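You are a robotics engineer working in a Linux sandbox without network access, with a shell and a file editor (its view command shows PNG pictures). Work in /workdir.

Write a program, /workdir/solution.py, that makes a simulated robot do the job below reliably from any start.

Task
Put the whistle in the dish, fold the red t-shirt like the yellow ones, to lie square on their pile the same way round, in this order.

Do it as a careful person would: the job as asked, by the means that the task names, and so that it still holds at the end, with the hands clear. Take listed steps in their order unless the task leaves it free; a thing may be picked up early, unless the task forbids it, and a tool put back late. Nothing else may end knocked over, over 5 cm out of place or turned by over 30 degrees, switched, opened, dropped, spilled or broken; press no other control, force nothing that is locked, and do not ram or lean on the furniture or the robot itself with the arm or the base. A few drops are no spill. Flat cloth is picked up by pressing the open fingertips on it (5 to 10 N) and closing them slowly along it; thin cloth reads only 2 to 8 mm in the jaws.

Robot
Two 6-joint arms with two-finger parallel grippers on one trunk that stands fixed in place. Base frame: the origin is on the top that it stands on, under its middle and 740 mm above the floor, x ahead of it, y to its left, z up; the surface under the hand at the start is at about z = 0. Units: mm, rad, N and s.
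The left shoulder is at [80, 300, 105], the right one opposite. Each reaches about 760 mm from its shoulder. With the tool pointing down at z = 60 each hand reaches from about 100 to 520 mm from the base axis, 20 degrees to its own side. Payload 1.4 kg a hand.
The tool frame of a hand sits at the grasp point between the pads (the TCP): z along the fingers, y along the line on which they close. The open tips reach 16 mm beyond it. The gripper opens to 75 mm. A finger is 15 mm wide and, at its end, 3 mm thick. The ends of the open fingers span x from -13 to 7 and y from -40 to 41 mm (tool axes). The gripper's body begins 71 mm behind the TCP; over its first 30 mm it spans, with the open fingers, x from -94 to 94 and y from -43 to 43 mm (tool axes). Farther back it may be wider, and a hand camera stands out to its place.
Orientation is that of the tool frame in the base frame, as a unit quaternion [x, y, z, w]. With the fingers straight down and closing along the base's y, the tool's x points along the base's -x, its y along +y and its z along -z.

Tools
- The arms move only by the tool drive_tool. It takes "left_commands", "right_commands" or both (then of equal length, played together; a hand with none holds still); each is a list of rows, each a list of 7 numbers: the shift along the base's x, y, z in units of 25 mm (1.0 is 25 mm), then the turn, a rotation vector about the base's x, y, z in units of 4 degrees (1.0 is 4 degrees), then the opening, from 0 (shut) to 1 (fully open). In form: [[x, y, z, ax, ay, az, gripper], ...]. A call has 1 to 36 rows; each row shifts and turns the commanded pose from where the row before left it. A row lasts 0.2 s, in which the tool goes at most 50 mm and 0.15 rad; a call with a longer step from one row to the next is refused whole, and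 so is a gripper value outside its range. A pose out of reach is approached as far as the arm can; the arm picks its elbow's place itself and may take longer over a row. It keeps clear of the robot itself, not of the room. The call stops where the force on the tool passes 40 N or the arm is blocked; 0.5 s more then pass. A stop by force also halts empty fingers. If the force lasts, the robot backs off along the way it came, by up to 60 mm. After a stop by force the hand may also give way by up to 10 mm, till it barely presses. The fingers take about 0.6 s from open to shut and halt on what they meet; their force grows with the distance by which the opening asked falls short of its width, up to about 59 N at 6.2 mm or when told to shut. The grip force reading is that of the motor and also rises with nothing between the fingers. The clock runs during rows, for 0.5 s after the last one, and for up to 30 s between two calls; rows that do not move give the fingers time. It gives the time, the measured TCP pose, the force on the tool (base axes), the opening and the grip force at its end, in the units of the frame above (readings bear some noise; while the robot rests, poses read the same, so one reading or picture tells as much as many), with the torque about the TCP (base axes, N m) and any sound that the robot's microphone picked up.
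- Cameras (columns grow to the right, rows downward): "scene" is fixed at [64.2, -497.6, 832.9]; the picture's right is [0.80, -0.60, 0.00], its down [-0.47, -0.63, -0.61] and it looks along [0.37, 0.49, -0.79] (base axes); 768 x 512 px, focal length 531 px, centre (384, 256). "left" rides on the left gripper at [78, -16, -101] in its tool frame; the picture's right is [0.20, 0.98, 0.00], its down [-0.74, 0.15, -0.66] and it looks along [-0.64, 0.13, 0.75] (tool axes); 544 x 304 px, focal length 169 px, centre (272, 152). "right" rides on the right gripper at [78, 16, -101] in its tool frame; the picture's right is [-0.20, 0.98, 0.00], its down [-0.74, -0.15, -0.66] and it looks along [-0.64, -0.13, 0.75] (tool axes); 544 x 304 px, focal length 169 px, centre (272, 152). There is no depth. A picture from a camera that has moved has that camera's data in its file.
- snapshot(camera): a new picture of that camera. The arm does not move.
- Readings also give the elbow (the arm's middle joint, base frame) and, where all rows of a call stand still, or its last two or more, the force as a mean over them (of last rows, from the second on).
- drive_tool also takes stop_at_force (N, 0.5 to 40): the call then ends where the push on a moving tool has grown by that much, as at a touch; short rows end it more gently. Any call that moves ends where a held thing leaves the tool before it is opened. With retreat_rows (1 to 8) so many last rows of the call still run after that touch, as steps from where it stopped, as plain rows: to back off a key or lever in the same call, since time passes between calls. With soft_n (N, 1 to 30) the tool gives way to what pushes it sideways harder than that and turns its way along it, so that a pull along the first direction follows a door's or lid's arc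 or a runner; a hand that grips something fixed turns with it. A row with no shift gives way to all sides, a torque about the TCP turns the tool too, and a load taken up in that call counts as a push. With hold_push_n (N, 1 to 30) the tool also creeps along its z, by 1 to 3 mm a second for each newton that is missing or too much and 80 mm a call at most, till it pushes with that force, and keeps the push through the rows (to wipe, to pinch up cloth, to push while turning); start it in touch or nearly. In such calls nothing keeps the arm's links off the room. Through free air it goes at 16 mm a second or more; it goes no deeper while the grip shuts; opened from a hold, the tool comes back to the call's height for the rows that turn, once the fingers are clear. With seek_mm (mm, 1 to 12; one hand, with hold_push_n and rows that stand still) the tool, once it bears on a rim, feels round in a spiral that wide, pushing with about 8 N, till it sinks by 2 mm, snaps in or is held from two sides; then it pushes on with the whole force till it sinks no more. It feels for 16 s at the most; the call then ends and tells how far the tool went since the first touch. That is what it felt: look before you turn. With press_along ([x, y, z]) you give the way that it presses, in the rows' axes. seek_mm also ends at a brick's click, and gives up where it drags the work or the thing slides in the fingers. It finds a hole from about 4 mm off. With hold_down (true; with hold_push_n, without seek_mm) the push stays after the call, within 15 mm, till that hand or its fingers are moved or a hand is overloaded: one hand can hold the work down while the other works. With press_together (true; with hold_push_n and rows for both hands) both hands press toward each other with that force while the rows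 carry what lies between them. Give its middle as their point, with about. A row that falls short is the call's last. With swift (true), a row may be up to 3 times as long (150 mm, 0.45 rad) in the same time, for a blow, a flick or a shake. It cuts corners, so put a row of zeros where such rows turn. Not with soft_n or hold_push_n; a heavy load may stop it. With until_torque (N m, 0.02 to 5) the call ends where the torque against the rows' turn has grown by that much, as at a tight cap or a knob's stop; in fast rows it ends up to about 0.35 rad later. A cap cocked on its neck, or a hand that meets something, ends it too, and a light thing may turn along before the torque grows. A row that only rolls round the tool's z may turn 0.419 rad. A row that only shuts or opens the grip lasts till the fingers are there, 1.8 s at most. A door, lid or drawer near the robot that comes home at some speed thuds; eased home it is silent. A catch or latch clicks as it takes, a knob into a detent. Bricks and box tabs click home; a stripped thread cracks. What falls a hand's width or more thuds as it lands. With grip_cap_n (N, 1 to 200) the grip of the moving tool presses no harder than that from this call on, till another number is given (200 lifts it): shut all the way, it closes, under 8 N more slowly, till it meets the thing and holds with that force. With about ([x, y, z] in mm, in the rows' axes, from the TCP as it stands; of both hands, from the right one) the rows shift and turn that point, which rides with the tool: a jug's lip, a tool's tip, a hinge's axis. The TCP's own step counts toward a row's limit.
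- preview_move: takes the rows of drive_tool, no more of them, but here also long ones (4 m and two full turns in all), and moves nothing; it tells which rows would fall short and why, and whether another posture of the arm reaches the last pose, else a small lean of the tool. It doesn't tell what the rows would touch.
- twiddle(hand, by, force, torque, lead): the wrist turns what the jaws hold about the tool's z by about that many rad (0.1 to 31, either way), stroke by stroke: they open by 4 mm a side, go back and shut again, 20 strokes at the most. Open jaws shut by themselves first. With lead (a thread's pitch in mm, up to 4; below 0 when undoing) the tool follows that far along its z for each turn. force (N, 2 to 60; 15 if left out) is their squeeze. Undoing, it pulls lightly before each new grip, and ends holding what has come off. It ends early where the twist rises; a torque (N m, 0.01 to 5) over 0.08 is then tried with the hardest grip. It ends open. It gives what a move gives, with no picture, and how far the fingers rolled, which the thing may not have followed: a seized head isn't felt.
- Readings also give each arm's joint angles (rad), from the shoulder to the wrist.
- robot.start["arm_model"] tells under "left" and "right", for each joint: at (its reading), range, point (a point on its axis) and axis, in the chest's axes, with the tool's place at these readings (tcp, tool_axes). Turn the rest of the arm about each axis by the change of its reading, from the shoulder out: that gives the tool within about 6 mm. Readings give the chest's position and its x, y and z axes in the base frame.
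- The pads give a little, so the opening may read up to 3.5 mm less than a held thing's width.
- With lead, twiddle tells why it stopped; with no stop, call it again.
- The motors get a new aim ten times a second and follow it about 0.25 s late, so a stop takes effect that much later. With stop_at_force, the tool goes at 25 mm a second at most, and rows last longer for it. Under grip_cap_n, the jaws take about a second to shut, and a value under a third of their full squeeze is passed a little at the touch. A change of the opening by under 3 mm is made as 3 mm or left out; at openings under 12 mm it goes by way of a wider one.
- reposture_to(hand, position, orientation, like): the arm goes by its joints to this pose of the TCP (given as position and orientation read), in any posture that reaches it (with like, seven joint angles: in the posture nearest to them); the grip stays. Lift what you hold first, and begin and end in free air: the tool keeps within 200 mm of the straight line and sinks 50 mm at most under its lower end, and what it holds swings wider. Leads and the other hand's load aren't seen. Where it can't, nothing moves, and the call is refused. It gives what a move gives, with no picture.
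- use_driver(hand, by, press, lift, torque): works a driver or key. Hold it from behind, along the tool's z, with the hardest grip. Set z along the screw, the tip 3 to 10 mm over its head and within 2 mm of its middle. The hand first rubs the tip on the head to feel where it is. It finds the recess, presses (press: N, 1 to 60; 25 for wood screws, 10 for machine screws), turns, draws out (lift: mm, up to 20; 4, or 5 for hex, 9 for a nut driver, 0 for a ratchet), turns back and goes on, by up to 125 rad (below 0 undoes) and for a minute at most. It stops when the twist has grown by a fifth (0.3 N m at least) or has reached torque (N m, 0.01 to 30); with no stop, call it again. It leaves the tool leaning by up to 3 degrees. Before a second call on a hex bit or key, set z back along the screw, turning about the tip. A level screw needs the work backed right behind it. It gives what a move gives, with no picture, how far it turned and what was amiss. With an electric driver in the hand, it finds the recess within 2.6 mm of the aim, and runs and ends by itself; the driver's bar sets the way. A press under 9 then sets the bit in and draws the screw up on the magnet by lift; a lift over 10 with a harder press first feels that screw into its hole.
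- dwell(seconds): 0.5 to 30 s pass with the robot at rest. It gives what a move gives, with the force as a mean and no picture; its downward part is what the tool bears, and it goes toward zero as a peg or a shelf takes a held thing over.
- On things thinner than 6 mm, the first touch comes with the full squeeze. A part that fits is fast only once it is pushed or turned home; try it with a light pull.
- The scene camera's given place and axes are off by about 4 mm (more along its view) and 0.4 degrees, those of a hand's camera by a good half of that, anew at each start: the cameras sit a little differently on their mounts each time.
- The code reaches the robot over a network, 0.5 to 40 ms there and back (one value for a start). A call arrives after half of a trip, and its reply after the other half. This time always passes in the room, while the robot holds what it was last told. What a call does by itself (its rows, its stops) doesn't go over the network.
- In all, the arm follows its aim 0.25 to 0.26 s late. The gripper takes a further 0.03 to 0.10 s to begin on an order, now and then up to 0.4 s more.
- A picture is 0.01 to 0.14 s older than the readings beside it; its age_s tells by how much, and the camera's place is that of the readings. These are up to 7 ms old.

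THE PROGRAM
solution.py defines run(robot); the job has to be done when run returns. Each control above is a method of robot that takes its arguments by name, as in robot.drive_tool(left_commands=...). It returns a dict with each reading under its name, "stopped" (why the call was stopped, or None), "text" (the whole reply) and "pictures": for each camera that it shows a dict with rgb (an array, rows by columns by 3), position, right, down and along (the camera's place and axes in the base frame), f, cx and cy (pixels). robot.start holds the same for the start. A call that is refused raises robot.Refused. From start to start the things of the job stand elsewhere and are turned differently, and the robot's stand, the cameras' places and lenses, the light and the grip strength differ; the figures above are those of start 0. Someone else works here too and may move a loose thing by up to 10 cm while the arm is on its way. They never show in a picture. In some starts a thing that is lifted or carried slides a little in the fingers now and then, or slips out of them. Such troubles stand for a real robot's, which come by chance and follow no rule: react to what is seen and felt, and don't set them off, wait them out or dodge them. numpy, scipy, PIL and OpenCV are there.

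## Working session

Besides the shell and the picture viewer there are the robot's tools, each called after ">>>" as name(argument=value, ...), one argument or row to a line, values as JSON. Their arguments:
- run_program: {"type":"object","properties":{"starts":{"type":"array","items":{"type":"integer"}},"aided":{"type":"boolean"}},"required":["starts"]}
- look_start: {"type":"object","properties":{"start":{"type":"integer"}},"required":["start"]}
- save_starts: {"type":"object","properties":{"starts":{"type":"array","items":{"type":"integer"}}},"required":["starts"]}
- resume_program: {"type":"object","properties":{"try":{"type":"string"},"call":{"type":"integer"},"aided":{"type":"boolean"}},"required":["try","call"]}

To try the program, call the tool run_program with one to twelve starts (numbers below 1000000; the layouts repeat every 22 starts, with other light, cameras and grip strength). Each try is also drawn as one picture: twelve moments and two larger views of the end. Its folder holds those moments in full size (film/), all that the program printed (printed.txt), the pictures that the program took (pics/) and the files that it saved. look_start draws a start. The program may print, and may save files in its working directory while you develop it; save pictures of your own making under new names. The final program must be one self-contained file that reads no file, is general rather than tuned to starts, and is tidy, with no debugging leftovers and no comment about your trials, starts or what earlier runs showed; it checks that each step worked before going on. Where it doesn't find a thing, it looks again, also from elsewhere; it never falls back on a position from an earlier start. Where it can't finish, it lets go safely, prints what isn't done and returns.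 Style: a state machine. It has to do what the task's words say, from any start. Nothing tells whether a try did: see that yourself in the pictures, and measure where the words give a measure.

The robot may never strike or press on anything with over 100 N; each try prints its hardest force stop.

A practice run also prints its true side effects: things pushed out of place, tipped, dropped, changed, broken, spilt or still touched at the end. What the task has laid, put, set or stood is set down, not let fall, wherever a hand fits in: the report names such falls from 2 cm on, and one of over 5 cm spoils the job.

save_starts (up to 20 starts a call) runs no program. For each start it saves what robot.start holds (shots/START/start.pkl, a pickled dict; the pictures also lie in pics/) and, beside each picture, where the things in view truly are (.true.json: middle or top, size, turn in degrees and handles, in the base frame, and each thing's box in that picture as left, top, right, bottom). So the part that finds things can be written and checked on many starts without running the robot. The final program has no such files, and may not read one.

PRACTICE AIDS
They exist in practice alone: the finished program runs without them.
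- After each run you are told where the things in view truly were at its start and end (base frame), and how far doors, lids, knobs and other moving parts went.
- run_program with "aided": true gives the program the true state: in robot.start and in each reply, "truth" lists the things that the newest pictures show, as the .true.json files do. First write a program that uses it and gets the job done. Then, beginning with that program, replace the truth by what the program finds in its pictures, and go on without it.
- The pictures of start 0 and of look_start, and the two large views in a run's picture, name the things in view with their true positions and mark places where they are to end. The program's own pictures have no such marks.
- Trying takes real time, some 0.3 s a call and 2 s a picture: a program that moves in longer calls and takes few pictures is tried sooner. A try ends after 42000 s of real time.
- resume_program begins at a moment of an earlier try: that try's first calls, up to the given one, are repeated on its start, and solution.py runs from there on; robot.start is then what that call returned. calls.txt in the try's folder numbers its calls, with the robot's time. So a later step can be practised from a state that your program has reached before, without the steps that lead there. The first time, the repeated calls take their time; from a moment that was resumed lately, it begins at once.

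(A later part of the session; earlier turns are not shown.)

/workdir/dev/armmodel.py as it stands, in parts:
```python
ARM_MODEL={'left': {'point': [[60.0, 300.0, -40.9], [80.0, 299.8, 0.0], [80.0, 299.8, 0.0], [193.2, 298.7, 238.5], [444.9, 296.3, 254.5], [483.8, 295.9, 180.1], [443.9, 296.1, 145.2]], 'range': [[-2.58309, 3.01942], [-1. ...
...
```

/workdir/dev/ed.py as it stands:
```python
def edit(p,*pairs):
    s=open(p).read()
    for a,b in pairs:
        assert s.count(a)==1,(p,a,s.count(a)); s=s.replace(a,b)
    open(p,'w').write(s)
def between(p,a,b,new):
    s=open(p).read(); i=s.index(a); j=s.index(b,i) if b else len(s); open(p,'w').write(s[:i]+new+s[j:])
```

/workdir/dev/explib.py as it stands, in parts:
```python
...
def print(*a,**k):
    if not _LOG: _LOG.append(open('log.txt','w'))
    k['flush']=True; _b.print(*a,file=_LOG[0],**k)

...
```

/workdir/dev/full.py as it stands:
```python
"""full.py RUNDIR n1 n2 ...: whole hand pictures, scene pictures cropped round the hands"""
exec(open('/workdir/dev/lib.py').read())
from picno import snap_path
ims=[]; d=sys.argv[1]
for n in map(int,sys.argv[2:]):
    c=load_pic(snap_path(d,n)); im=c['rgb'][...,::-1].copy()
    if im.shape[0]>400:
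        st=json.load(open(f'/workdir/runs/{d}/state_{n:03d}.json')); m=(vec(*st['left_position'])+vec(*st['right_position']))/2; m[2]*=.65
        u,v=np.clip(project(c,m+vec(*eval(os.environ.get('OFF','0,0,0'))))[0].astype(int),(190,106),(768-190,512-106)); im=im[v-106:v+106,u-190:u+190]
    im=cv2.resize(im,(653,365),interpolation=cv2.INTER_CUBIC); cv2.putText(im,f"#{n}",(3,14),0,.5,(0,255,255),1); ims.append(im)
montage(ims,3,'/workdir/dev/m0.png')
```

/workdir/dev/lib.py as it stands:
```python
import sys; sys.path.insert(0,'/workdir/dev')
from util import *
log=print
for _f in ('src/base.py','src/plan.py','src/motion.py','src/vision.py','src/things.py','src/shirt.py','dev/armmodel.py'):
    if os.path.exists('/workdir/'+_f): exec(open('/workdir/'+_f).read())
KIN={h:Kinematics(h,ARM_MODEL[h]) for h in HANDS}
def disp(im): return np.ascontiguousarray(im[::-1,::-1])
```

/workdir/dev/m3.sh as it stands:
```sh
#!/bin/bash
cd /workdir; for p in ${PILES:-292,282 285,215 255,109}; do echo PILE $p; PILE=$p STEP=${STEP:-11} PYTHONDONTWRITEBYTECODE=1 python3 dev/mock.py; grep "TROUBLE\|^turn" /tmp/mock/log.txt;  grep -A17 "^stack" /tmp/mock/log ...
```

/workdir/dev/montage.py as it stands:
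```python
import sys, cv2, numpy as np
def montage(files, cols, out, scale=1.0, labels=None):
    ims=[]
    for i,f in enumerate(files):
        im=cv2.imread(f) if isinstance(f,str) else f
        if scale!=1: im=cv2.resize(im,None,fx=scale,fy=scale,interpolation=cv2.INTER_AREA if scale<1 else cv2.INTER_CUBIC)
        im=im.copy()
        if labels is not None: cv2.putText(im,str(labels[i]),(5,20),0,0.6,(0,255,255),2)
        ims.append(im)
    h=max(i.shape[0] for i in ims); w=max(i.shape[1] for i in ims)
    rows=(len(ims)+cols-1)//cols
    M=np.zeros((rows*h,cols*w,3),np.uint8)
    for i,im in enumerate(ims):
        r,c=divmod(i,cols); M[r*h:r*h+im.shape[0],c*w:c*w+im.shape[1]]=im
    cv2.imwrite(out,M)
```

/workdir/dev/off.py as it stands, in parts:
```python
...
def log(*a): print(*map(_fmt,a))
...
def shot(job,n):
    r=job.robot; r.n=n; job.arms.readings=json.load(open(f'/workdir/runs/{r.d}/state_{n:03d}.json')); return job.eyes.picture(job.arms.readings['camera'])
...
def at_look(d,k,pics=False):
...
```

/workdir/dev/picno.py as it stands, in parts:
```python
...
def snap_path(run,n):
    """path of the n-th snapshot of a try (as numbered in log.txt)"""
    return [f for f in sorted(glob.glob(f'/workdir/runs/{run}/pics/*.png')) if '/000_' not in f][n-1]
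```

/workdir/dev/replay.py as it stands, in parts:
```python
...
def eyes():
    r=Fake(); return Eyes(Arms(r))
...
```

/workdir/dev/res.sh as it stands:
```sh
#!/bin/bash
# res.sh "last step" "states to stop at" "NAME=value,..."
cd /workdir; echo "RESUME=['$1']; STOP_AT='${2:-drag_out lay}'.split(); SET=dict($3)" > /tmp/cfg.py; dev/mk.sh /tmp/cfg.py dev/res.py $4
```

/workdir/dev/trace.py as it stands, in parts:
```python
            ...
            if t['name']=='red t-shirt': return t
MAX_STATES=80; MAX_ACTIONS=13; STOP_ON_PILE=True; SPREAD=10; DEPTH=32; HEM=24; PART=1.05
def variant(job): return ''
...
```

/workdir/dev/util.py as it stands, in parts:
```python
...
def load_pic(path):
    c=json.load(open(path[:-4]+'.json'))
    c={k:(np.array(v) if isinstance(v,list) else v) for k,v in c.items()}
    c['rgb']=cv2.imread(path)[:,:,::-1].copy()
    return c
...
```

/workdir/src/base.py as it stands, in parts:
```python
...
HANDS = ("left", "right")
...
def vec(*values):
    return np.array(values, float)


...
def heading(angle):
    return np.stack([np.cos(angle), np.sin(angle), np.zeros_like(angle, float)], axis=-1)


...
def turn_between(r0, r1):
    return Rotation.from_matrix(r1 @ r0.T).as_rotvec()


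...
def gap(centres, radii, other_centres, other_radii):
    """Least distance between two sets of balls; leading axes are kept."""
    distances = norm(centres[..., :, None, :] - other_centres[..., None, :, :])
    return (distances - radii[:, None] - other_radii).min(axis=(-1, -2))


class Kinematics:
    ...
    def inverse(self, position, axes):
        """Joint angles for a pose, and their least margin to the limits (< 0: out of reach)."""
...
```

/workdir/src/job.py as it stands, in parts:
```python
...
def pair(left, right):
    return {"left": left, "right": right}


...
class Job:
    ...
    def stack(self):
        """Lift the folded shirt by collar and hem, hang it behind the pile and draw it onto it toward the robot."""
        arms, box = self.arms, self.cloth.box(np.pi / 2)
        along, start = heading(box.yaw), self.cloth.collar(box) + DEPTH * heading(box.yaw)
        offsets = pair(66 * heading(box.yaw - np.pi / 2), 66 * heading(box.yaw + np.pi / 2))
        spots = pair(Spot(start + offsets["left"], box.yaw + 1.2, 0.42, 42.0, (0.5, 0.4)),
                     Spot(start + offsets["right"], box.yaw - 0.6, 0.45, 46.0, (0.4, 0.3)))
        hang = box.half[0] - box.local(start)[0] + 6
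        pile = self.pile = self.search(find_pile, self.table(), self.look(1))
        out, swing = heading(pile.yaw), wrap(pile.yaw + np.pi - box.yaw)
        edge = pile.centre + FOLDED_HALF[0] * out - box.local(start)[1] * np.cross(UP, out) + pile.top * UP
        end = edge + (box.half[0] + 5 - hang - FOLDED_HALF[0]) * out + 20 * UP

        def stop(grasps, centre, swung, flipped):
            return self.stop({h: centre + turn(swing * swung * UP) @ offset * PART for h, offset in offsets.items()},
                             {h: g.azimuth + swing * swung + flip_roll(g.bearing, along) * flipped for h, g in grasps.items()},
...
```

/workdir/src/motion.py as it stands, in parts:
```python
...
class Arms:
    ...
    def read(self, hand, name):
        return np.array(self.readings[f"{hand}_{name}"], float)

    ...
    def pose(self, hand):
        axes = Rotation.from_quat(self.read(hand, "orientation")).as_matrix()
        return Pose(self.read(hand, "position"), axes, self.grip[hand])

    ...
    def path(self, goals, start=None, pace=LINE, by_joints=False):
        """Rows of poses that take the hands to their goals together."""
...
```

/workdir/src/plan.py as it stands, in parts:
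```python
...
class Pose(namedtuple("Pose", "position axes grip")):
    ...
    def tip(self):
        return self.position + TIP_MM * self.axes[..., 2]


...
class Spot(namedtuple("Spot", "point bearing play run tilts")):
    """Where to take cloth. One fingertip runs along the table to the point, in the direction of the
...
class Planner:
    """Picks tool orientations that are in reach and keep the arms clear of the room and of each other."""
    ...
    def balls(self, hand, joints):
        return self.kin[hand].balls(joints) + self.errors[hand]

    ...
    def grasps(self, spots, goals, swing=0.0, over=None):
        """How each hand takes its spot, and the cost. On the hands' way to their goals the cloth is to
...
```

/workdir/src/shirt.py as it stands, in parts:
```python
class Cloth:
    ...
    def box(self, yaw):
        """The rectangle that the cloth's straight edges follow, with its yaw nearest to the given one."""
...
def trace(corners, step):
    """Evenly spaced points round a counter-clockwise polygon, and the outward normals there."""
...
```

View /workdir/dev/m0.png

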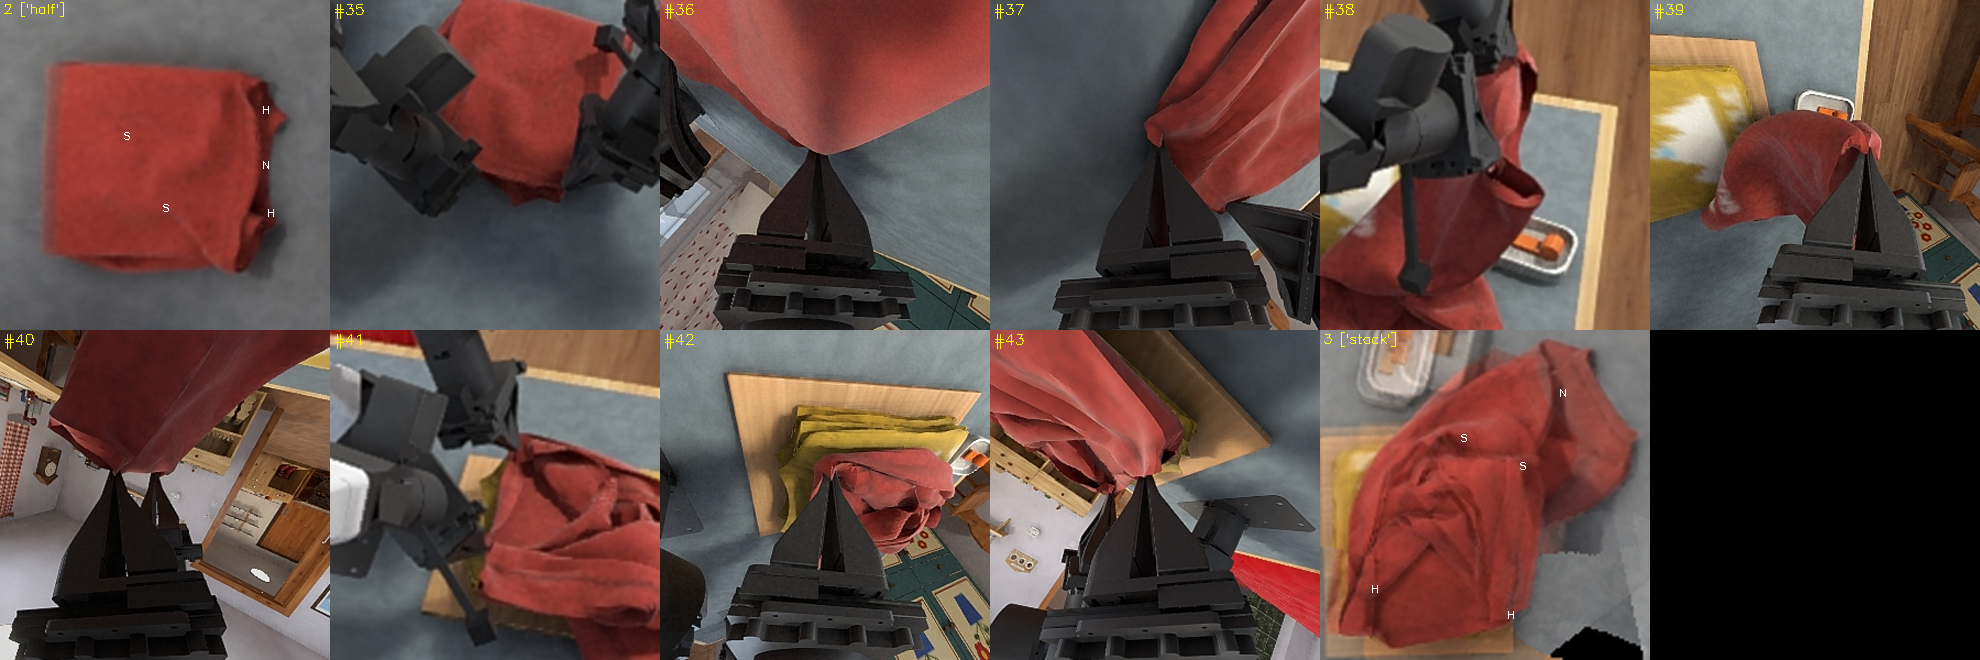

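```bash
cd /workdir && cat src/vision.py | sed -n 60,220p; python3 dev/full.py 047_start153 33 34 35 36 37 23
```

```text
        self.axes = np.array([data["right"], data["down"], data["along"]], float)
        self.focal, self.centre = data["f"], vec(data["cx"], data["cy"]) - 0.5
        self.neutral, self.trust = np.zeros(3), 1.0
        self.clear = np.full(self.rgb.shape[:2], 255, np.uint8)
        for pixel, depth, radius in zip(*self.project(balls), radii):
            if depth > radius + 20:
                stretch = np.hypot(1, norm(pixel - self.centre) / self.focal)
                cv2.circle(self.clear, np.int32(pixel).tolist(), int((radius + 8) * self.focal / depth * stretch), 0, -1)
        if gripper is not None:
            hull = cv2.convexHull(np.int32(self.project(gripper)[0]))
            cv2.fillConvexPoly(self.clear, hull, 0)
            cv2.polylines(self.clear, [hull], True, 0, 9)

    def project(self, points):
        local = (points - self.position) @ self.axes.T
        return self.centre + self.focal * local[..., :2] / np.maximum(local[..., 2:], 1), local[..., 2]

    def flatten(self, grid, z):
        """Logarithms of the colours seen on the level z, against the table top's own, and how well
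        each cell is seen (0: not at all)."""
        points = grid.points + z * UP
        pixels, depth = self.project(points)
        pixels = np.float32(np.clip(pixels, -9, 9999))
        colours = cv2.remap(self.rgb, pixels, None, cv2.INTER_LINEAR, borderMode=cv2.BORDER_REPLICATE)
        seen = (cv2.remap(self.clear, pixels, None, cv2.INTER_LINEAR) == 255) & (depth > 1)
        distance = norm(points - self.position)
        steepness = (self.position[2] - z) / distance
        quality = seen * (steepness > 0.35) * steepness ** 2 * self.focal / distance
        return np.log(colours + 8) - self.neutral, self.trust * quality

    def table_colour(self):
        """The commonest grey on the table, or None where too little of it shows."""
        colours, quality = self.flatten(TABLE, 0)
        colours = colours[(quality > 0) & (np.abs(TABLE.points[..., 0] - 305) < 195)]
        colours = colours[np.abs(np.diff(colours)).max(axis=1) < 0.25]
        return np.median(colours, axis=0) if len(colours) > 500 else None


class View:
    """What pictures show on one level, sorted by colour; each cell comes from those that see it best."""

    def __init__(self, pictures, z, grid=TABLE):
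        self.grid = grid
        colours, quality = (np.array(a) for a in zip(*(picture.flatten(grid, z) for picture in pictures)))
        weights = quality[..., None] ** 3
        colours = (colours * weights).sum(axis=0) / (weights.sum(axis=0) + 1e-12)
        self.quality = quality.max(axis=0)
        self.seen = self.quality > 0
        self.light = colours.mean(axis=-1)
        red_green, green_blue = colours[..., 0] - colours[..., 1], colours[..., 1] - colours[..., 2]
        grey = (np.abs(red_green) < 0.22) & (np.abs(green_blue) < 0.22)
        self.red = self.seen & (red_green - green_blue > 0.35) & (red_green > 0.45)
        self.yellow = self.seen & (green_blue - red_green > 0.25) & (green_blue > 0.45)
        self.warmth = self.seen * np.minimum(red_green + green_blue, 4 * np.minimum(red_green, green_blue + 0.05))
        self.whiteness = self.seen * (self.light - np.abs(red_green) / 2 - np.abs(green_blue))
        self.bare = self.seen & grey & (np.abs(self.light) < 0.4)

    def grain(self):
        """The fine pattern of the bare table top, and where that shows."""
        bare = np.float32(~self.grid.grown(~self.bare, 8))
        fine, coarse = (cv2.GaussianBlur(np.float32(self.light) * bare, (0, 0), s)
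                        / (cv2.GaussianBlur(bare, (0, 0), s) + 1e-6) for s in (1.2, 7))
        return np.clip(fine - coarse, -0.05, 0.05) * bare, bare


class Eyes:
    """Takes pictures, and finds where a hand camera truly is from the pattern of the table top."""

    POLE = np.outer(np.arange(30, 900, 25), UP)
    POLE_RADII = np.where(POLE[:, 2] < 130, 45, 18)
    ARM_RADII = np.maximum(Kinematics.RADII, 38)

    def __init__(self, arms):
        self.arms = arms
        self.neutral = {}
        self.grain, self.weight = np.zeros((2,) + TABLE.points.shape[:2], np.float32)
        self.errors = {h: [] for h in HANDS}

    def picture(self, camera):
        data = self.arms.robot.snapshot(camera=camera)["pictures"][camera]
        balls = [self.arms.kin[h].balls(self.arms.joints(h))[:12 if h == camera else None] for h in HANDS]
        radii = [self.ARM_RADII[:len(b)] for b in balls]
        picture = Picture(data, np.vstack(balls + [self.POLE]), np.concatenate(radii + [self.POLE_RADII]),
                          self.gripper_hull(camera) if camera in HANDS else None)
        if self.neutral.get(camera) is None:
            self.neutral[camera] = picture.table_colour()
        if self.neutral[camera] is not None:
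            picture.neutral = self.neutral[camera]
        if camera in HANDS:
            tcp = self.arms.pose(camera).position
            local = picture.axes @ (tcp - picture.position)
            if self.register(picture):
                self.errors[camera].append((tcp, picture.position + local @ picture.axes - tcp))
            else:
                picture.trust = 0.3
                picture.position = picture.position + self.error(camera, tcp)
        return picture

    def error(self, hand, point):
        """How far along the table a hand near this point truly is from where it is read."""
        if not self.errors[hand]:
            return np.zeros(3)
        places, errors = np.swapaxes(self.errors[hand], 0, 1)
        weights = 1 / (norm(places - point) ** 2 + 30 ** 2) ** 2
        return np.average(errors, axis=0, weights=weights) * vec(1, 1, 0)

    def gripper_hull(self, hand):
        pose, half = self.arms.pose(hand), self.arms.width(hand) / 2
        outline = ((5, half + 3, 12), (-14, half + 3, 16), (-2, half + 22, -62), (-80, half + 30, -55),
                   (-10, 62, -75), (-10, 55, -105), (-80, 55, -130))
        return pose.position + np.array([(x, side * y, z) for side in (-1, 1) for x, y, z in outline]) @ pose.axes.T

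    def learn(self, picture):
        """Add the table's pattern from a picture of known pose, where none is known yet."""
        pattern, bare = View([picture], 0).grain()
        new = (bare > 0) & (self.weight == 0) & (picture.trust == 1)
        self.grain[new], self.weight[new] = pattern[new], 1

    def matches(self, picture, reach):
        """Points of the table as the picture places them, and where their pattern truly lies."""
        pattern, bare = View([picture], 0).grain()
        padded, side, pairs = np.pad(self.grain, reach), 12, []
        for i in range(side, len(bare) - side, 7):
            for j in range(side, len(bare[0]) - side, 7):
                patch = np.s_[i - side:i + side, j - side:j + side]
                if bare[patch].mean() > 0.7 and self.weight[patch].mean() > 0.6:
                    window = padded[i - side:i + side + 2 * reach, j - side:j + side + 2 * reach]
                    _, score, _, at = cv2.minMaxLoc(cv2.matchTemplate(window, pattern[patch], cv2.TM_CCOEFF_NORMED))
                    if score > 0.45:
                        pairs.append(TABLE.points[i, j] + np.outer((0, TABLE.cell), vec(at[1] - reach, at[0] - reach, 0)))
        return np.swapaxes(np.reshape(pairs, (-1, 2, 3)), 0, 1)

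    def register(self, picture):
        """Correct the picture's pose; tells whether that worked."""
        position, axes, change = picture.position, picture.axes, np.zeros(6)

        def pose(change):
            return position + 9 * change[:3], axes @ turn(0.06 * change[3:]).T

        def misses(change):
            place, turned = pose(change)
            world = rays @ turned
            return (place - world * place[2] / world[:, 2:] - true)[:, :2]

        def residuals(change, spread):
            miss = misses(change)
            return np.append(miss / np.hypot(spread, norm(miss))[:, None], change / 2)

        for reach, spreads in ((24, (25, 10, 5)), (8, (5, 3)), (4, (3,))):
            seen, true = self.matches(picture, reach)
            if len(seen) < 12:
                break
            rays = (seen - picture.position) @ picture.axes.T
            for spread in spreads:
                change = optimize.least_squares(residuals, change, args=(spread,), max_nfev=30).x
            picture.position, picture.axes = pose(change)
        else:
            if (norm(misses(change)) < 3).sum() > max(10, 0.6 * len(seen)) and np.abs(change).max() < 4:
                return True
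        picture.position, picture.axes = position, axes
        return False
```

View /workdir/dev/m0.png

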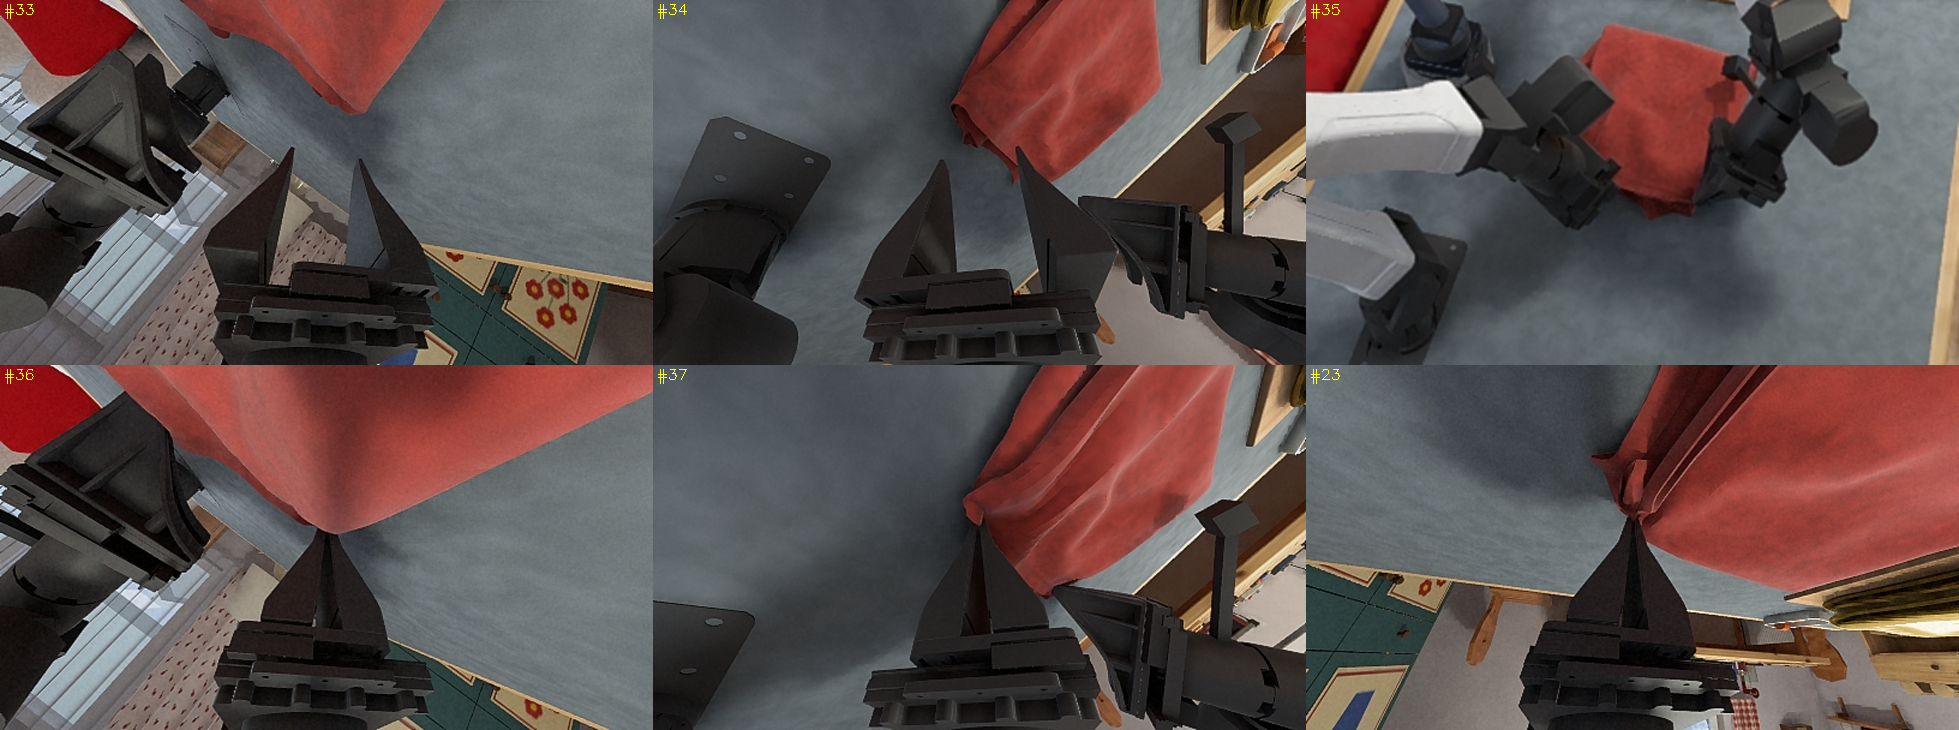

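```bash
cd /workdir && cat dev/off.py; cat dev/picno.py
```

```text
"""offline Job at a saved look: job,pictures = at_look('042_start121',1)"""
exec(open('/workdir/dev/lib.py').read()); exec(open('/workdir/dev/draw.py').read())
import re,types
exec(open('/workdir/src/job.py').read()); exec(open('/workdir/dev/trace.py').read())
def log(*a): print(*map(_fmt,a))
from picno import snap_path
class Fake:
    class Refused(Exception): pass
    def __init__(s,d): s.d=d; s.start=json.load(open(f'/workdir/runs/{d}/state_001.json'))|{'arm_model':ARM_MODEL}
    def snapshot(s,camera): return {'pictures':{camera:load_pic(snap_path(s.d,s.n))}}
def shot(job,n):
    r=job.robot; r.n=n; job.arms.readings=json.load(open(f'/workdir/runs/{r.d}/state_{n:03d}.json')); return job.eyes.picture(job.arms.readings['camera'])
def saved_view(L):
    P=types.SimpleNamespace(flatten=lambda g,z:(np.float32(L['colours']),np.float32(L['quality']))); return View([P],6)
def at_look(d,k,pics=False):
    L=pickle.load(open(f'/workdir/runs/{d}/look_{k:02d}.pkl','rb')); job=Job(Fake(d)); job.L=L
    job.pile,job.dish,job.front,job.history=Block(*L['pile']),Block(*L['dish']),L['front'],L['history']; job.keep_off()
    job.eyes.errors=L['errors']; job.eyes.grain=np.float32(L['grain']); job.eyes.weight=np.float32(L['weight'])
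    job.cloth=Cloth(saved_view(L)); job.fit=max((Fit(job.cloth,s) for s in SHAPES),key=lambda f:f.score); pictures=[]
    if pics:
        T=open(f'/workdir/runs/{d}/log.txt').read(); T=T[:T.index(f'LOOK {k} ')]; ns=[int(n) for n in re.findall(r'snap (\d+)',T[T.rindex('STATE'):])]
        for n in (1,3,4): shot(job,n)
        pictures=[shot(job,n) for n in ns]
    job.true={t['name']:t for t in reversed(L['truth'] or [])}
    return job,pictures
import glob
def snap_path(run,n):
    """path of the n-th snapshot of a try (as numbered in log.txt)"""
    return [f for f in sorted(glob.glob(f'/workdir/runs/{run}/pics/*.png')) if '/000_' not in f][n-1]
```

```bash
cd /workdir && cat > /tmp/t2.py <<'E'
exec(open('/workdir/dev/off.py').read())
for d in ('045_start153','046_start153','047_start153'):
    job,_=at_look(d,2)
    for n in (1,3,4): shot(job,n)
    for n in (16,17,23,24,33,34,36,37,42,43):
        p=shot(job,n); h=job.arms.readings['camera']; pose=job.arms.pose(h)
        raw=load_pic(snap_path(d,n)); A=np.array([raw['right'],raw['down'],raw['along']])
        log(d[:3],n,h,p.trust,'tip',pose.tip.round(),'err',job.eyes.errors[h][-1][1].round() if p.trust==1 else '', 'rot',np.degrees(turn_between(A.T,p.axes.T)).round())
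E
python3 /tmp/t2.py
```

```text
045 16 left 1 tip [330,-19,79] err [-1,4,1] rot [1,0,-1]
045 17 right 1 tip [187,-23,61] err [-5,6,-3] rot [1,-1,1]
045 23 left 1 tip [318,-92,16] err [3,5,-1] rot [2,2,-2]
045 24 right 0.30 tip [162,-83,19] err  rot [0,-0,-0]
045 33 left 1 tip [330,-106,63] err [4,1,1] rot [1,0,-1]
045 34 right 1 tip [146,-109,76] err [-6,7,1] rot [1,-1,2]
045 36 left 1 tip [303,-101,11] err [5,4,-0] rot [0,0,-1]
045 37 right 0.30 tip [170,-81,6] err  rot [0,-0,0]
045 42 left 1 tip [221,354,66] err [-1,-5,1] rot [-1,0,-1]
045 43 right 0.30 tip [224,202,68] err  rot [-0,-0,-0]
046 16 left 1 tip [334,-17,72] err [-0,4,2] rot [1,0,-1]
046 17 right 1 tip [189,-25,62] err [-7,6,-2] rot [1,-1,2]
046 23 left 1 tip [315,-91,19] err [-2,3,-2] rot [2,1,-0]
046 24 right 0.30 tip [158,-82,20] err  rot [0,0,-0]
046 33 left 1 tip [327,-110,64] err [2,2,0] rot [1,0,-1]
046 34 right 1 tip [169,-123,76] err [-2,1,-0] rot [1,-1,2]
046 36 left 1 tip [302,-99,11] err [3,5,2] rot [0,1,-1]
046 37 right 1 tip [174,-77,6] err [-4,7,4] rot [1,-1,2]
046 42 left 1 tip [217,358,66] err [-1,-6,-0] rot [-0,1,-2]
046 43 right 0.30 tip [224,220,69] err  rot [0,0,0]
047 16 left 1 tip [330,-18,81] err [0,5,2] rot [1,0,-1]
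047 17 right 1 tip [193,-24,63] err [-6,7,-4] rot [1,-1,2]
047 23 left 1 tip [315,-107,20] err [-1,5,-1] rot [2,1,-2]
047 24 right 0.30 tip [160,-97,21] err  rot [0,0,-0]
047 33 left 1 tip [327,-97,72] err [2,5,-6] rot [1,-0,-0]
047 34 right 1 tip [159,-119,79] err [-3,4,-0] rot [0,-1,1]
047 36 left 0.30 tip [307,-110,10] err  rot [0,0,-0]
047 37 right 0.30 tip [176,-92,4] err  rot [0,0,0]
047 42 left 1 tip [213,350,70] err [3,0,-4] rot [-0,-1,-1]
047 43 right 0.30 tip [217,204,69] err  rot [-0,0,-0]
```

```bash
cd /workdir && ls dev/old dev | tr '\n' ' '; echo; grep -rn -i "shoulders" dev/old/*/job.py dev/*.py | cut -c1-220 | head -20; ls runs | sed 's/_start.*//' | uniq -c | tr '\n' ' '
```

```text
dev: armmodel.py ba.py ba2.py ba3.py balls.pkl brief.sh chain.py cover.py draw.py ed.py exp2.py exp3.py exp4.py exp5.py exp5lib.py exp6.py exp7.py exp7lib.py exp8.py explib.py fit2.py fit3.py fitcaps.py full.py job_038.py job_039.py late.py lib.py lk.py looks.py m0.png m1.png m3.sh mk.sh mock.py montage.py off.py old overlay.py picno.py piles.py replay.py res.py res.sh see.sh show.py snaps.py stackpics.py story.py t_fit.py t_reg.py tops.py trace.py tsize.py util.py views.py views2.py views3.py views4.py z.png  dev/old: base.py exp5lib.py motion.py plan.py src_040 src_042 src_043 src_046 
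dev/old/src_040/job.py:493:        """Draw the strip to the left by its hem, into the reach of both hands, and lay the hem on the shoulders."""
dev/old/src_042/job.py:498:        """Draw the strip to the left by its hem, into the reach of both hands, and lay the hem on the shoulders."""
dev/old/src_043/job.py:507:        """Draw the strip to the left by its hem, into the reach of both hands, and lay the hem on the shoulders."""
dev/old/src_046/job.py:511:        """Draw the strip to the left by its hem, into the reach of both hands, and lay the hem on the shoulders."""
dev/job_038.py:219:                     ("side turned", Fit.HEM, Fit.SHOULDER), ("shoulders", Fit.SHOULDER, Fit.SHOULDER * mirror),
dev/job_038.py:381:        """Lift the strip by its shoulders, lay its lower half on the pile and bring the upper half back over it."""
dev/job_039.py:427:        """Lift the strip by its shoulders, lay its lower half on the pile and bring the upper half back over it."""
      1 003       1 004       3 005      12 006       4 007       1 008       4 009       1 010       1 011       1 012       1 013       1 014       1 015       1 016       1 017       1 018       1 019       1 020       1 021       1 022       1 023       1 024       1 025       1 026       1 027       1 028       1 029       1 030       1 031       1 032       1 033       1 034       1 035       1 036       1 037      12 038      12 039      12 040       6 041      12 042      12 043       1 044       1 045       1 046       1 047 
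```

```bash
cd /workdir && sed -n 425,475p dev/job_039.py; for d in runs/0[23]*; do n=$(ls $d/pics/*.png 2>/dev/null | wc -l); echo -n "$(basename $d):$n "; done; echo; grep -l "STATE stack\|STATE fold_onto\|STATE pile" runs/03*/log.txt runs/02*/log.txt runs/0[23]*/printed.txt 2>/dev/null | tr '\n' ' '
```

```text
    def stack(self):
        """Lift the strip by its shoulders, lay its lower half on the pile and bring the upper half back over it."""
        arms, cloth, pile = self.arms, self.cloth, self.pile
        box = TABLE.rectangle(cloth.mask)
        along = heading(box.yaw) * np.sign(heading(box.yaw)[1])
        across = np.cross(along, UP)
        free = 46
        hang = 2 * box.half[0] - free
        middle = box.centre + (box.half[0] - free) * along
        row = cloth.points[np.abs((cloth.points - middle) @ along + 25) < 15] @ across
        middle += across * ((row.min() + row.max()) / 2 - middle @ across)
        half = np.ptp(row) / 2 - 20
        spots = {h: Spot.edge(middle + sign * half * across, bearing(-along - 0.45 * sign * across), 0.4, 0.5)
                 for h, sign in zip(HANDS, (-1, 1))}
        out, side = heading(pile.yaw), heading(pile.yaw + np.pi / 2)
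        begin = bearing(-across)
        swing = wrap(bearing(side) - begin)
        grasps, cost = self.plan.grasps({h: s._replace(point=self.reading(h, s.point)) for h, s in spots.items()},
                                        {h: (pile.centre + sign * half * side, swing) for h, sign in zip(HANDS, (1, -1))})
        log("stack", [s.point.round() for s in spots.values()], hang, cost)

        def both(centre, share=1.0, tip=0.0):
            return self.stop({h: centre + sign * (half + 3) * heading(begin + swing * share) for h, sign in zip(HANDS, (1, -1))},
                             {h: g.azimuth + swing * share for h, g in grasps.items()}, dict.fromkeys(HANDS, -side * tip))

        def over(s, z):
            return pile.centre + s * out + (pile.top + z) * UP

        top, first = middle - 110 * along + (hang + pile.top + 40) * UP, -55
        far, last = over(first + 225, hang - 200), over(free - 119, 36)
        up = [both(middle + (top - middle) * s + 20 * (1 - s) * UP, 0) for s in (0.1, 0.3, 0.5, 0.75, 1)]
        go = [both(top + (over(first + 70, hang + 45) - top) * s, min(1.25 * s, 1)) for s in (0.2, 0.4, 0.6, 0.8, 1)]
        go += [both(over(first + 30, hang + 40)), both(over(first, hang + 32))]
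        down = [both(over(first + 10 + 215 * s, hang + 5 - 205 * s)) for s in np.linspace(0, 1, 6)]
        back = [both(far + (last - far) * s + 25 * np.sin(np.pi * s) * UP, 1, 0.5 * s) for s in np.linspace(0.2, 1, 5)]
        stops = self.plan.track({h: g.pose for h, g in grasps.items()}, up + go + down + back)
        self.grasp(grasps)
        self.lift(stops[:5], (45, 0.2))
        arms.move(*stops[5:12], pace=(30, 0.2), by_joints=True)
        arms.check_hold(HANDS)
        self.robot.dwell(seconds=0.5)
        for camera in ("scene",) + HANDS:
            self.robot.snapshot(camera=camera)
        arms.move(*stops[12:18], pace=(35, 0.2), by_joints=True)
        for camera in ("scene",) + HANDS:
            self.robot.snapshot(camera=camera)
        arms.move(*stops[18:], pace=(35, 0.2), by_joints=True)
        for camera in ("scene",) + HANDS:
            self.robot.snapshot(camera=camera)
        arms.release(HANDS)
020_start4:0 021_start4:0 022_start4:0 023_start4:0 024_start4:0 025_start4:0 026_start4:0 027_start4:0 028_start4:0 029_start4:0 030_start4:0 031_start4:0 032_start4:0 033_start4:0 034_start4:0 035_start4:0 036_start4:0 037_start4:0 038_start44:0 038_start46:0 038_start47:0 038_start48:0 038_start52:0 038_start53:0 038_start54:0 038_start55:0 038_start57:0 038_start62:0 038_start64:0 038_start65:0 039_start67:0 039_start69:0 039_start71:0 039_start72:0 039_start73:0 039_start75:0 039_start78:0 039_start80:0 039_start81:0 039_start82:0 039_start83:0 039_start85:0 
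runs/039_start71/log.txt runs/039_start72/log.txt runs/039_start82/log.txt runs/039_start83/log.txt 
```

```bash
cd /workdir && python3 - <<'E'
import glob,cv2,numpy as np,sys
sys.path.insert(0,'dev')
from util import montage
ims=[]
for d in sorted(glob.glob('runs/0[123]*')):
    n=int(d[5:8])
    if 14<=n<=37:
        im=cv2.imread(d+'/film.png')[600:1000,130:530].copy(); im=cv2.resize(im,(300,300)); cv2.putText(im,d[5:],(3,14),0,.5,(0,255,255),1); ims.append(im)
montage(ims,6,'dev/m0.png')
E
```

```text
(no output)
```

View /workdir/dev/m0.png

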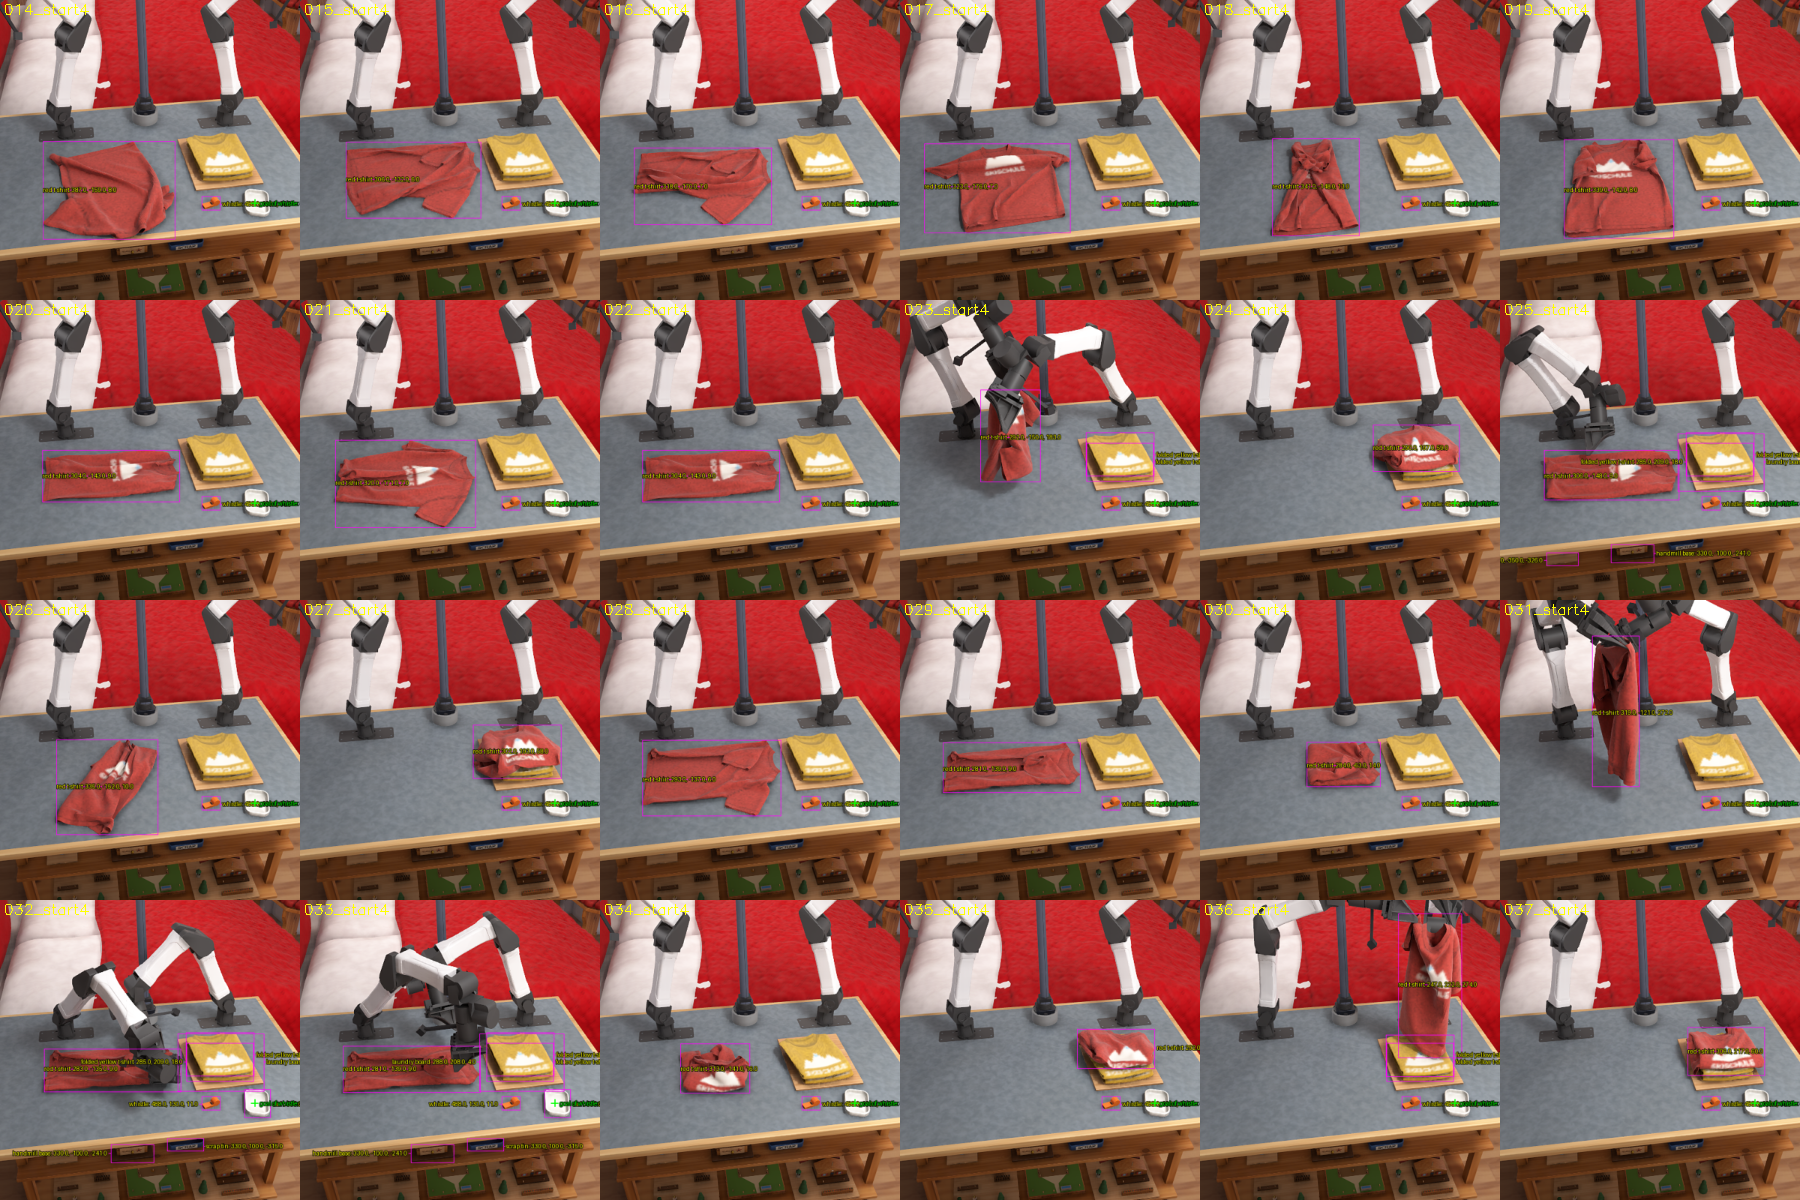

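```bash
cd /workdir && cat > /tmp/t3.py <<'E'
exec(open('/workdir/dev/lib.py').read())
P=Planner(ARM_MODEL)
for yaw in (75,85,95):
 yaw=np.radians(yaw)
 for cx in (195,235):
  for y in (20,-20,-60,-90,-120,-160):
    along=heading(yaw); off=64*heading(yaw-np.pi/2); c=vec(cx,y,0)
    spots={'left':Spot(c+off,yaw,.3,62.,(.26,)),'right':Spot(c-off,yaw,.3,62.,(.26,))}
    try:
        g,cost=P.grasps(spots,{'left':vec(210,290,66),'right':vec(210,160,66)},np.pi-yaw,along)
        b=[P.kin[h].balls(P.kin[h].inverse(g[h].pose.position+g[h].follow,g[h].pose.axes)[0]) for h in HANDS]
        print(round(np.degrees(yaw)),cx,y,round(cost,2),'gap',round(gap(b[0],P.RADII,b[1],P.RADII)),*[(round(np.degrees(g[h].bearing-yaw)),g[h].pose.axes[:,2].round(1).tolist(),'cam',g[h].pose.axes[0,0].round(0).item()) for h in HANDS])
    except Stuck: print(cx,y,'-')
E
python3 /tmp/t3.py
```

```text
75 195 20 5.7 gap -18 (-11, [0.2, 0.2, -1.0], 'cam', -1.0) (-17, [-0.1, 0.4, -0.9], 'cam', -1.0)
75 195 -20 5.69 gap -18 (-11, [0.2, 0.2, -1.0], 'cam', -1.0) (-17, [-0.1, 0.4, -0.9], 'cam', -1.0)
75 195 -60 6.86 gap -20 (-11, [0.2, 0.2, -1.0], 'cam', -1.0) (-17, [-0.1, 0.4, -0.9], 'cam', -1.0)
75 195 -90 6.83 gap -28 (0, [0.6, 0.1, -0.8], 'cam', -1.0) (17, [0.3, 0.3, -0.9], 'cam', -1.0)
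75 195 -120 6.7 gap -9 (-17, [0.6, -0.2, -0.7], 'cam', -1.0) (17, [0.6, 0.2, -0.7], 'cam', -1.0)
75 195 -160 6.62 gap -14 (-17, [0.6, -0.2, -0.7], 'cam', -1.0) (0, [0.6, 0.1, -0.8], 'cam', -1.0)
75 235 20 4.59 gap 1 (17, [0.1, 0.3, -1.0], 'cam', -1.0) (11, [0.0, 0.3, -1.0], 'cam', -1.0)
75 235 -20 5.02 gap 2 (0, [0.3, 0.2, -0.9], 'cam', -1.0) (-17, [0.1, 0.2, -1.0], 'cam', 1.0)
75 235 -60 6.12 gap 11 (0, [0.5, 0.1, -0.9], 'cam', -1.0) (-17, [0.4, 0.1, -0.9], 'cam', 1.0)
75 235 -90 6.35 gap -21 (-17, [0.5, -0.0, -0.9], 'cam', -1.0) (-17, [0.3, 0.1, -1.0], 'cam', -1.0)
75 235 -120 6.62 gap -9 (-17, [0.6, -0.2, -0.7], 'cam', -1.0) (11, [0.7, 0.2, -0.7], 'cam', -1.0)
75 235 -160 6.56 gap -9 (-17, [0.6, -0.2, -0.7], 'cam', -1.0) (6, [0.7, 0.1, -0.7], 'cam', -1.0)
85 195 20 5.32 gap 3 (17, [-0.1, 0.3, -1.0], 'cam', -1.0) (17, [-0.2, 0.2, -1.0], 'cam', -1.0)
85 195 -20 6.17 gap -25 (-11, [0.2, 0.2, -1.0], 'cam', -1.0) (-11, [-0.2, 0.3, -0.9], 'cam', -1.0)
85 195 -60 6.37 gap -22 (6, [0.5, 0.2, -0.8], 'cam', -1.0) (17, [0.2, 0.3, -0.9], 'cam', -1.0)
85 195 -90 5.86 gap -4 (-6, [0.3, 0.2, -0.9], 'cam', 1.0) (17, [0.7, 0.3, -0.6], 'cam', -1.0)
85 195 -120 6.35 gap 0 (-6, [0.3, 0.2, -0.9], 'cam', 1.0) (6, [0.7, 0.2, -0.6], 'cam', -1.0)
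85 195 -160 7.61 gap -14 (-17, [0.7, -0.1, -0.7], 'cam', -1.0) (0, [0.5, 0.2, -0.8], 'cam', -1.0)
85 235 20 4.52 gap 2 (17, [0.1, 0.3, -1.0], 'cam', -1.0) (11, [-0.0, 0.3, -1.0], 'cam', -1.0)
85 235 -20 5.18 gap 2 (0, [0.3, 0.2, -0.9], 'cam', -1.0) (-17, [0.1, 0.2, -1.0], 'cam', 1.0)
85 235 -60 6.12 gap -6 (-17, [0.3, 0.1, -0.9], 'cam', -1.0) (-6, [0.2, 0.2, -1.0], 'cam', 1.0)
85 235 -90 5.89 gap 4 (-17, [0.5, 0.1, -0.9], 'cam', -1.0) (11, [0.4, 0.3, -0.9], 'cam', 1.0)
85 235 -120 6.56 gap -9 (-17, [0.7, -0.1, -0.7], 'cam', -1.0) (6, [0.6, 0.2, -0.7], 'cam', -1.0)
85 235 -160 7.55 gap -9 (-17, [0.7, -0.1, -0.7], 'cam', -1.0) (6, [0.6, 0.2, -0.7], 'cam', -1.0)
95 195 20 4.78 gap 3 (17, [-0.1, 0.2, -1.0], 'cam', -1.0) (17, [-0.2, 0.2, -1.0], 'cam', -1.0)
95 195 -20 5.92 gap -4 (11, [0.1, 0.3, -1.0], 'cam', -1.0) (17, [-0.1, 0.2, -1.0], 'cam', -1.0)
95 195 -60 5.71 gap 7 (-6, [0.1, 0.3, -1.0], 'cam', 1.0) (17, [0.6, 0.4, -0.6], 'cam', -1.0)
95 195 -90 5.53 gap 14 (-17, [0.4, 0.1, -0.9], 'cam', -1.0) (11, [0.4, 0.4, -0.8], 'cam', 1.0)
95 195 -120 6.58 gap -9 (-17, [0.7, 0.1, -0.7], 'cam', -1.0) (6, [0.6, 0.3, -0.7], 'cam', -1.0)
95 195 -160 7.47 gap -26 (-17, [0.6, 0.1, -0.8], 'cam', 1.0) (-11, [-0.4, 0.3, -0.9], 'cam', -1.0)
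95 235 20 4.36 gap 4 (17, [0.0, 0.3, -1.0], 'cam', -1.0) (17, [-0.1, 0.2, -1.0], 'cam', -1.0)
95 235 -20 5.48 gap -2 (-6, [0.3, 0.2, -0.9], 'cam', -1.0) (-17, [0.1, 0.3, -1.0], 'cam', 1.0)
95 235 -60 5.2 gap 11 (-6, [0.1, 0.3, -1.0], 'cam', 1.0) (6, [0.7, 0.3, -0.6], 'cam', -1.0)
95 235 -90 5.98 gap 4 (-6, [0.3, 0.2, -0.9], 'cam', 1.0) (-6, [0.7, 0.2, -0.6], 'cam', -1.0)
95 235 -120 6.55 gap -9 (-17, [0.7, 0.1, -0.7], 'cam', -1.0) (6, [0.6, 0.3, -0.7], 'cam', -1.0)
95 235 -160 10.0 gap -9 (-17, [0.8, 0.0, -0.6], 'cam', -1.0) (-17, [0.2, 0.2, -1.0], 'cam', 1.0)
```

```bash
cd /workdir && cat > /tmp/e.py <<'E'
from ed import *
edit('src/job.py',
('''        offsets = pair(66 * heading(box.yaw - np.pi / 2), 66 * heading(box.yaw + np.pi / 2))
        spots = pair(Spot(start + offsets["left"], box.yaw + 1.2, 0.42, 42.0, (0.5, 0.4)),
                     Spot(start + offsets["right"], box.yaw - 0.6, 0.45, 46.0, (0.4, 0.3)))
''','''        offsets = pair(50 * heading(box.yaw - np.pi / 2), 66 * heading(box.yaw + np.pi / 2))
        spots = pair(Spot(start + offsets["left"], box.yaw + 1.1, 0.5, 60.0, (0.27, 0.2, 0.13)),
                     Spot(start + offsets["right"], box.yaw - 0.2, 0.3, 60.0, (0.27, 0.2)))
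'''))
edit('dev/trace.py',('DEPTH=32; HEM=24','DEPTH=45; HEM=29'))
E
PYTHONPATH=dev python3 /tmp/e.py; dev/res.sh "second side" "" ""; STEP=10 dev/m3.sh
```

```text
PILE 292,282
turn [[321,-29,0],[183,-22,-0]] {left:[309,-405,20] right:[149,-395,20]} [17.96,305,0] 1.37 0.10
stack [[287,-89,0],[171,-82,0]] 190 <290,279 0d 222x190> [220,279,70] 0.79 0.13
      l [311,-104,10] z[-0.40,-0.30,-0.90] y[-0.80,0.50,0.20] r [163,-110,13] z[0.10,0.30,-1] y[0.20,0.90,0.30]
      l [290,-84,55] z[-0.20,-0.10,-1] y[-0.70,0.70,0.10] r [168,-76,55] z[0.30,0.30,-0.90] y[0.20,0.90,0.40]
      l [297,43,275] z[0.20,-0.40,-0.90] y[-0.40,0.80,-0.50] r [176,51,275] z[0.20,0.80,-0.60] y[0,0.60,0.80]
      l [455,332,213] z[0.50,-0,-0.90] y[-0.90,-0,-0.50] r [454,210,213] z[0.50,0.80,-0.30] y[-0.80,0.30,-0.50]
      l [220,332,70] z[0.10,-0.20,-1] y[-0.50,0.80,-0.20] r [220,210,70] z[0.30,0.60,-0.70] y[-0.80,-0.20,-0.50]
PILE 285,215
turn [[321,-29,0],[183,-22,-0]] {left:[309,-405,20] right:[149,-395,20]} [17.29,294,0] 1.39 0.03
stack [[287,-91,0],[172,-85,0]] 190 <284,209 0d 225x195> [213,210,70] 0.79 0.16
      l [312,-106,10] z[-0.40,-0.30,-0.90] y[-0.80,0.50,0.20] r [164,-113,13] z[0.10,0.30,-1] y[0.20,0.90,0.30]
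      l [290,-86,55] z[-0.20,-0.30,-0.90] y[-0.70,0.70,-0] r [169,-79,55] z[0.30,0.30,-0.90] y[0.10,0.90,0.40]
      l [298,41,275] z[0.20,-0.40,-0.90] y[-0.40,0.80,-0.50] r [176,49,275] z[0.20,0.80,-0.60] y[0,0.60,0.80]
      l [448,263,213] z[0.50,-0.10,-0.90] y[-0.90,-0,-0.50] r [448,141,213] z[0.30,0.80,-0.40] y[-0.90,0.20,-0.30]
      l [213,262,70] z[0.50,-0.10,-0.90] y[-0.40,0.90,-0.30] r [213,141,70] z[0.20,0.50,-0.80] y[-0.90,-0.30,-0.40]
PILE 255,109
MOCK step 11 call 55: arms 55 (row 0/5) pile 50 self 1
MOCK step 11 call 56: arms 35 (row 11/12) pile 48 self 2
turn [[320,-59,0],[182,-50,-0]] {left:[309,-434,20] right:[150,-425,20]} [12.34,213,0] 2.00 0.10
stack [[286,-197,0],[170,-190,0]] 190 <256,100 0d 220x198> [186,100,70] 2.06 0.40
      l [315,-198,13] z[-0.20,-0.60,-0.70] y[1,-0,-0.30] r [163,-218,13] z[0.30,0.20,-0.90] y[0.20,0.90,0.30]
      l [289,-192,55] z[-0.30,-0.60,-0.70] y[0.90,-0.40,-0.10] r [167,-185,55] z[0.20,0.30,-0.90] y[0.60,0.80,0.40]
      l [296,-65,275] z[0.10,-0.60,-0.80] y[0.30,-0.80,0.60] r [175,-57,275] z[0.20,0.90,-0.50] y[0,0.50,0.90]
      l [421,153,213] z[0.60,-0.10,-0.80] y[0.80,-0,0.60] r [420,31,213] z[0.30,0.80,-0.60] y[-0.90,0.40,0.20]
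      l [186,153,70] z[0.50,0.10,-0.90] y[0.30,-0.90,0.10] r [186,31,70] z[-0,0.40,-0.90] y[-0.90,0.30,0.20]
```

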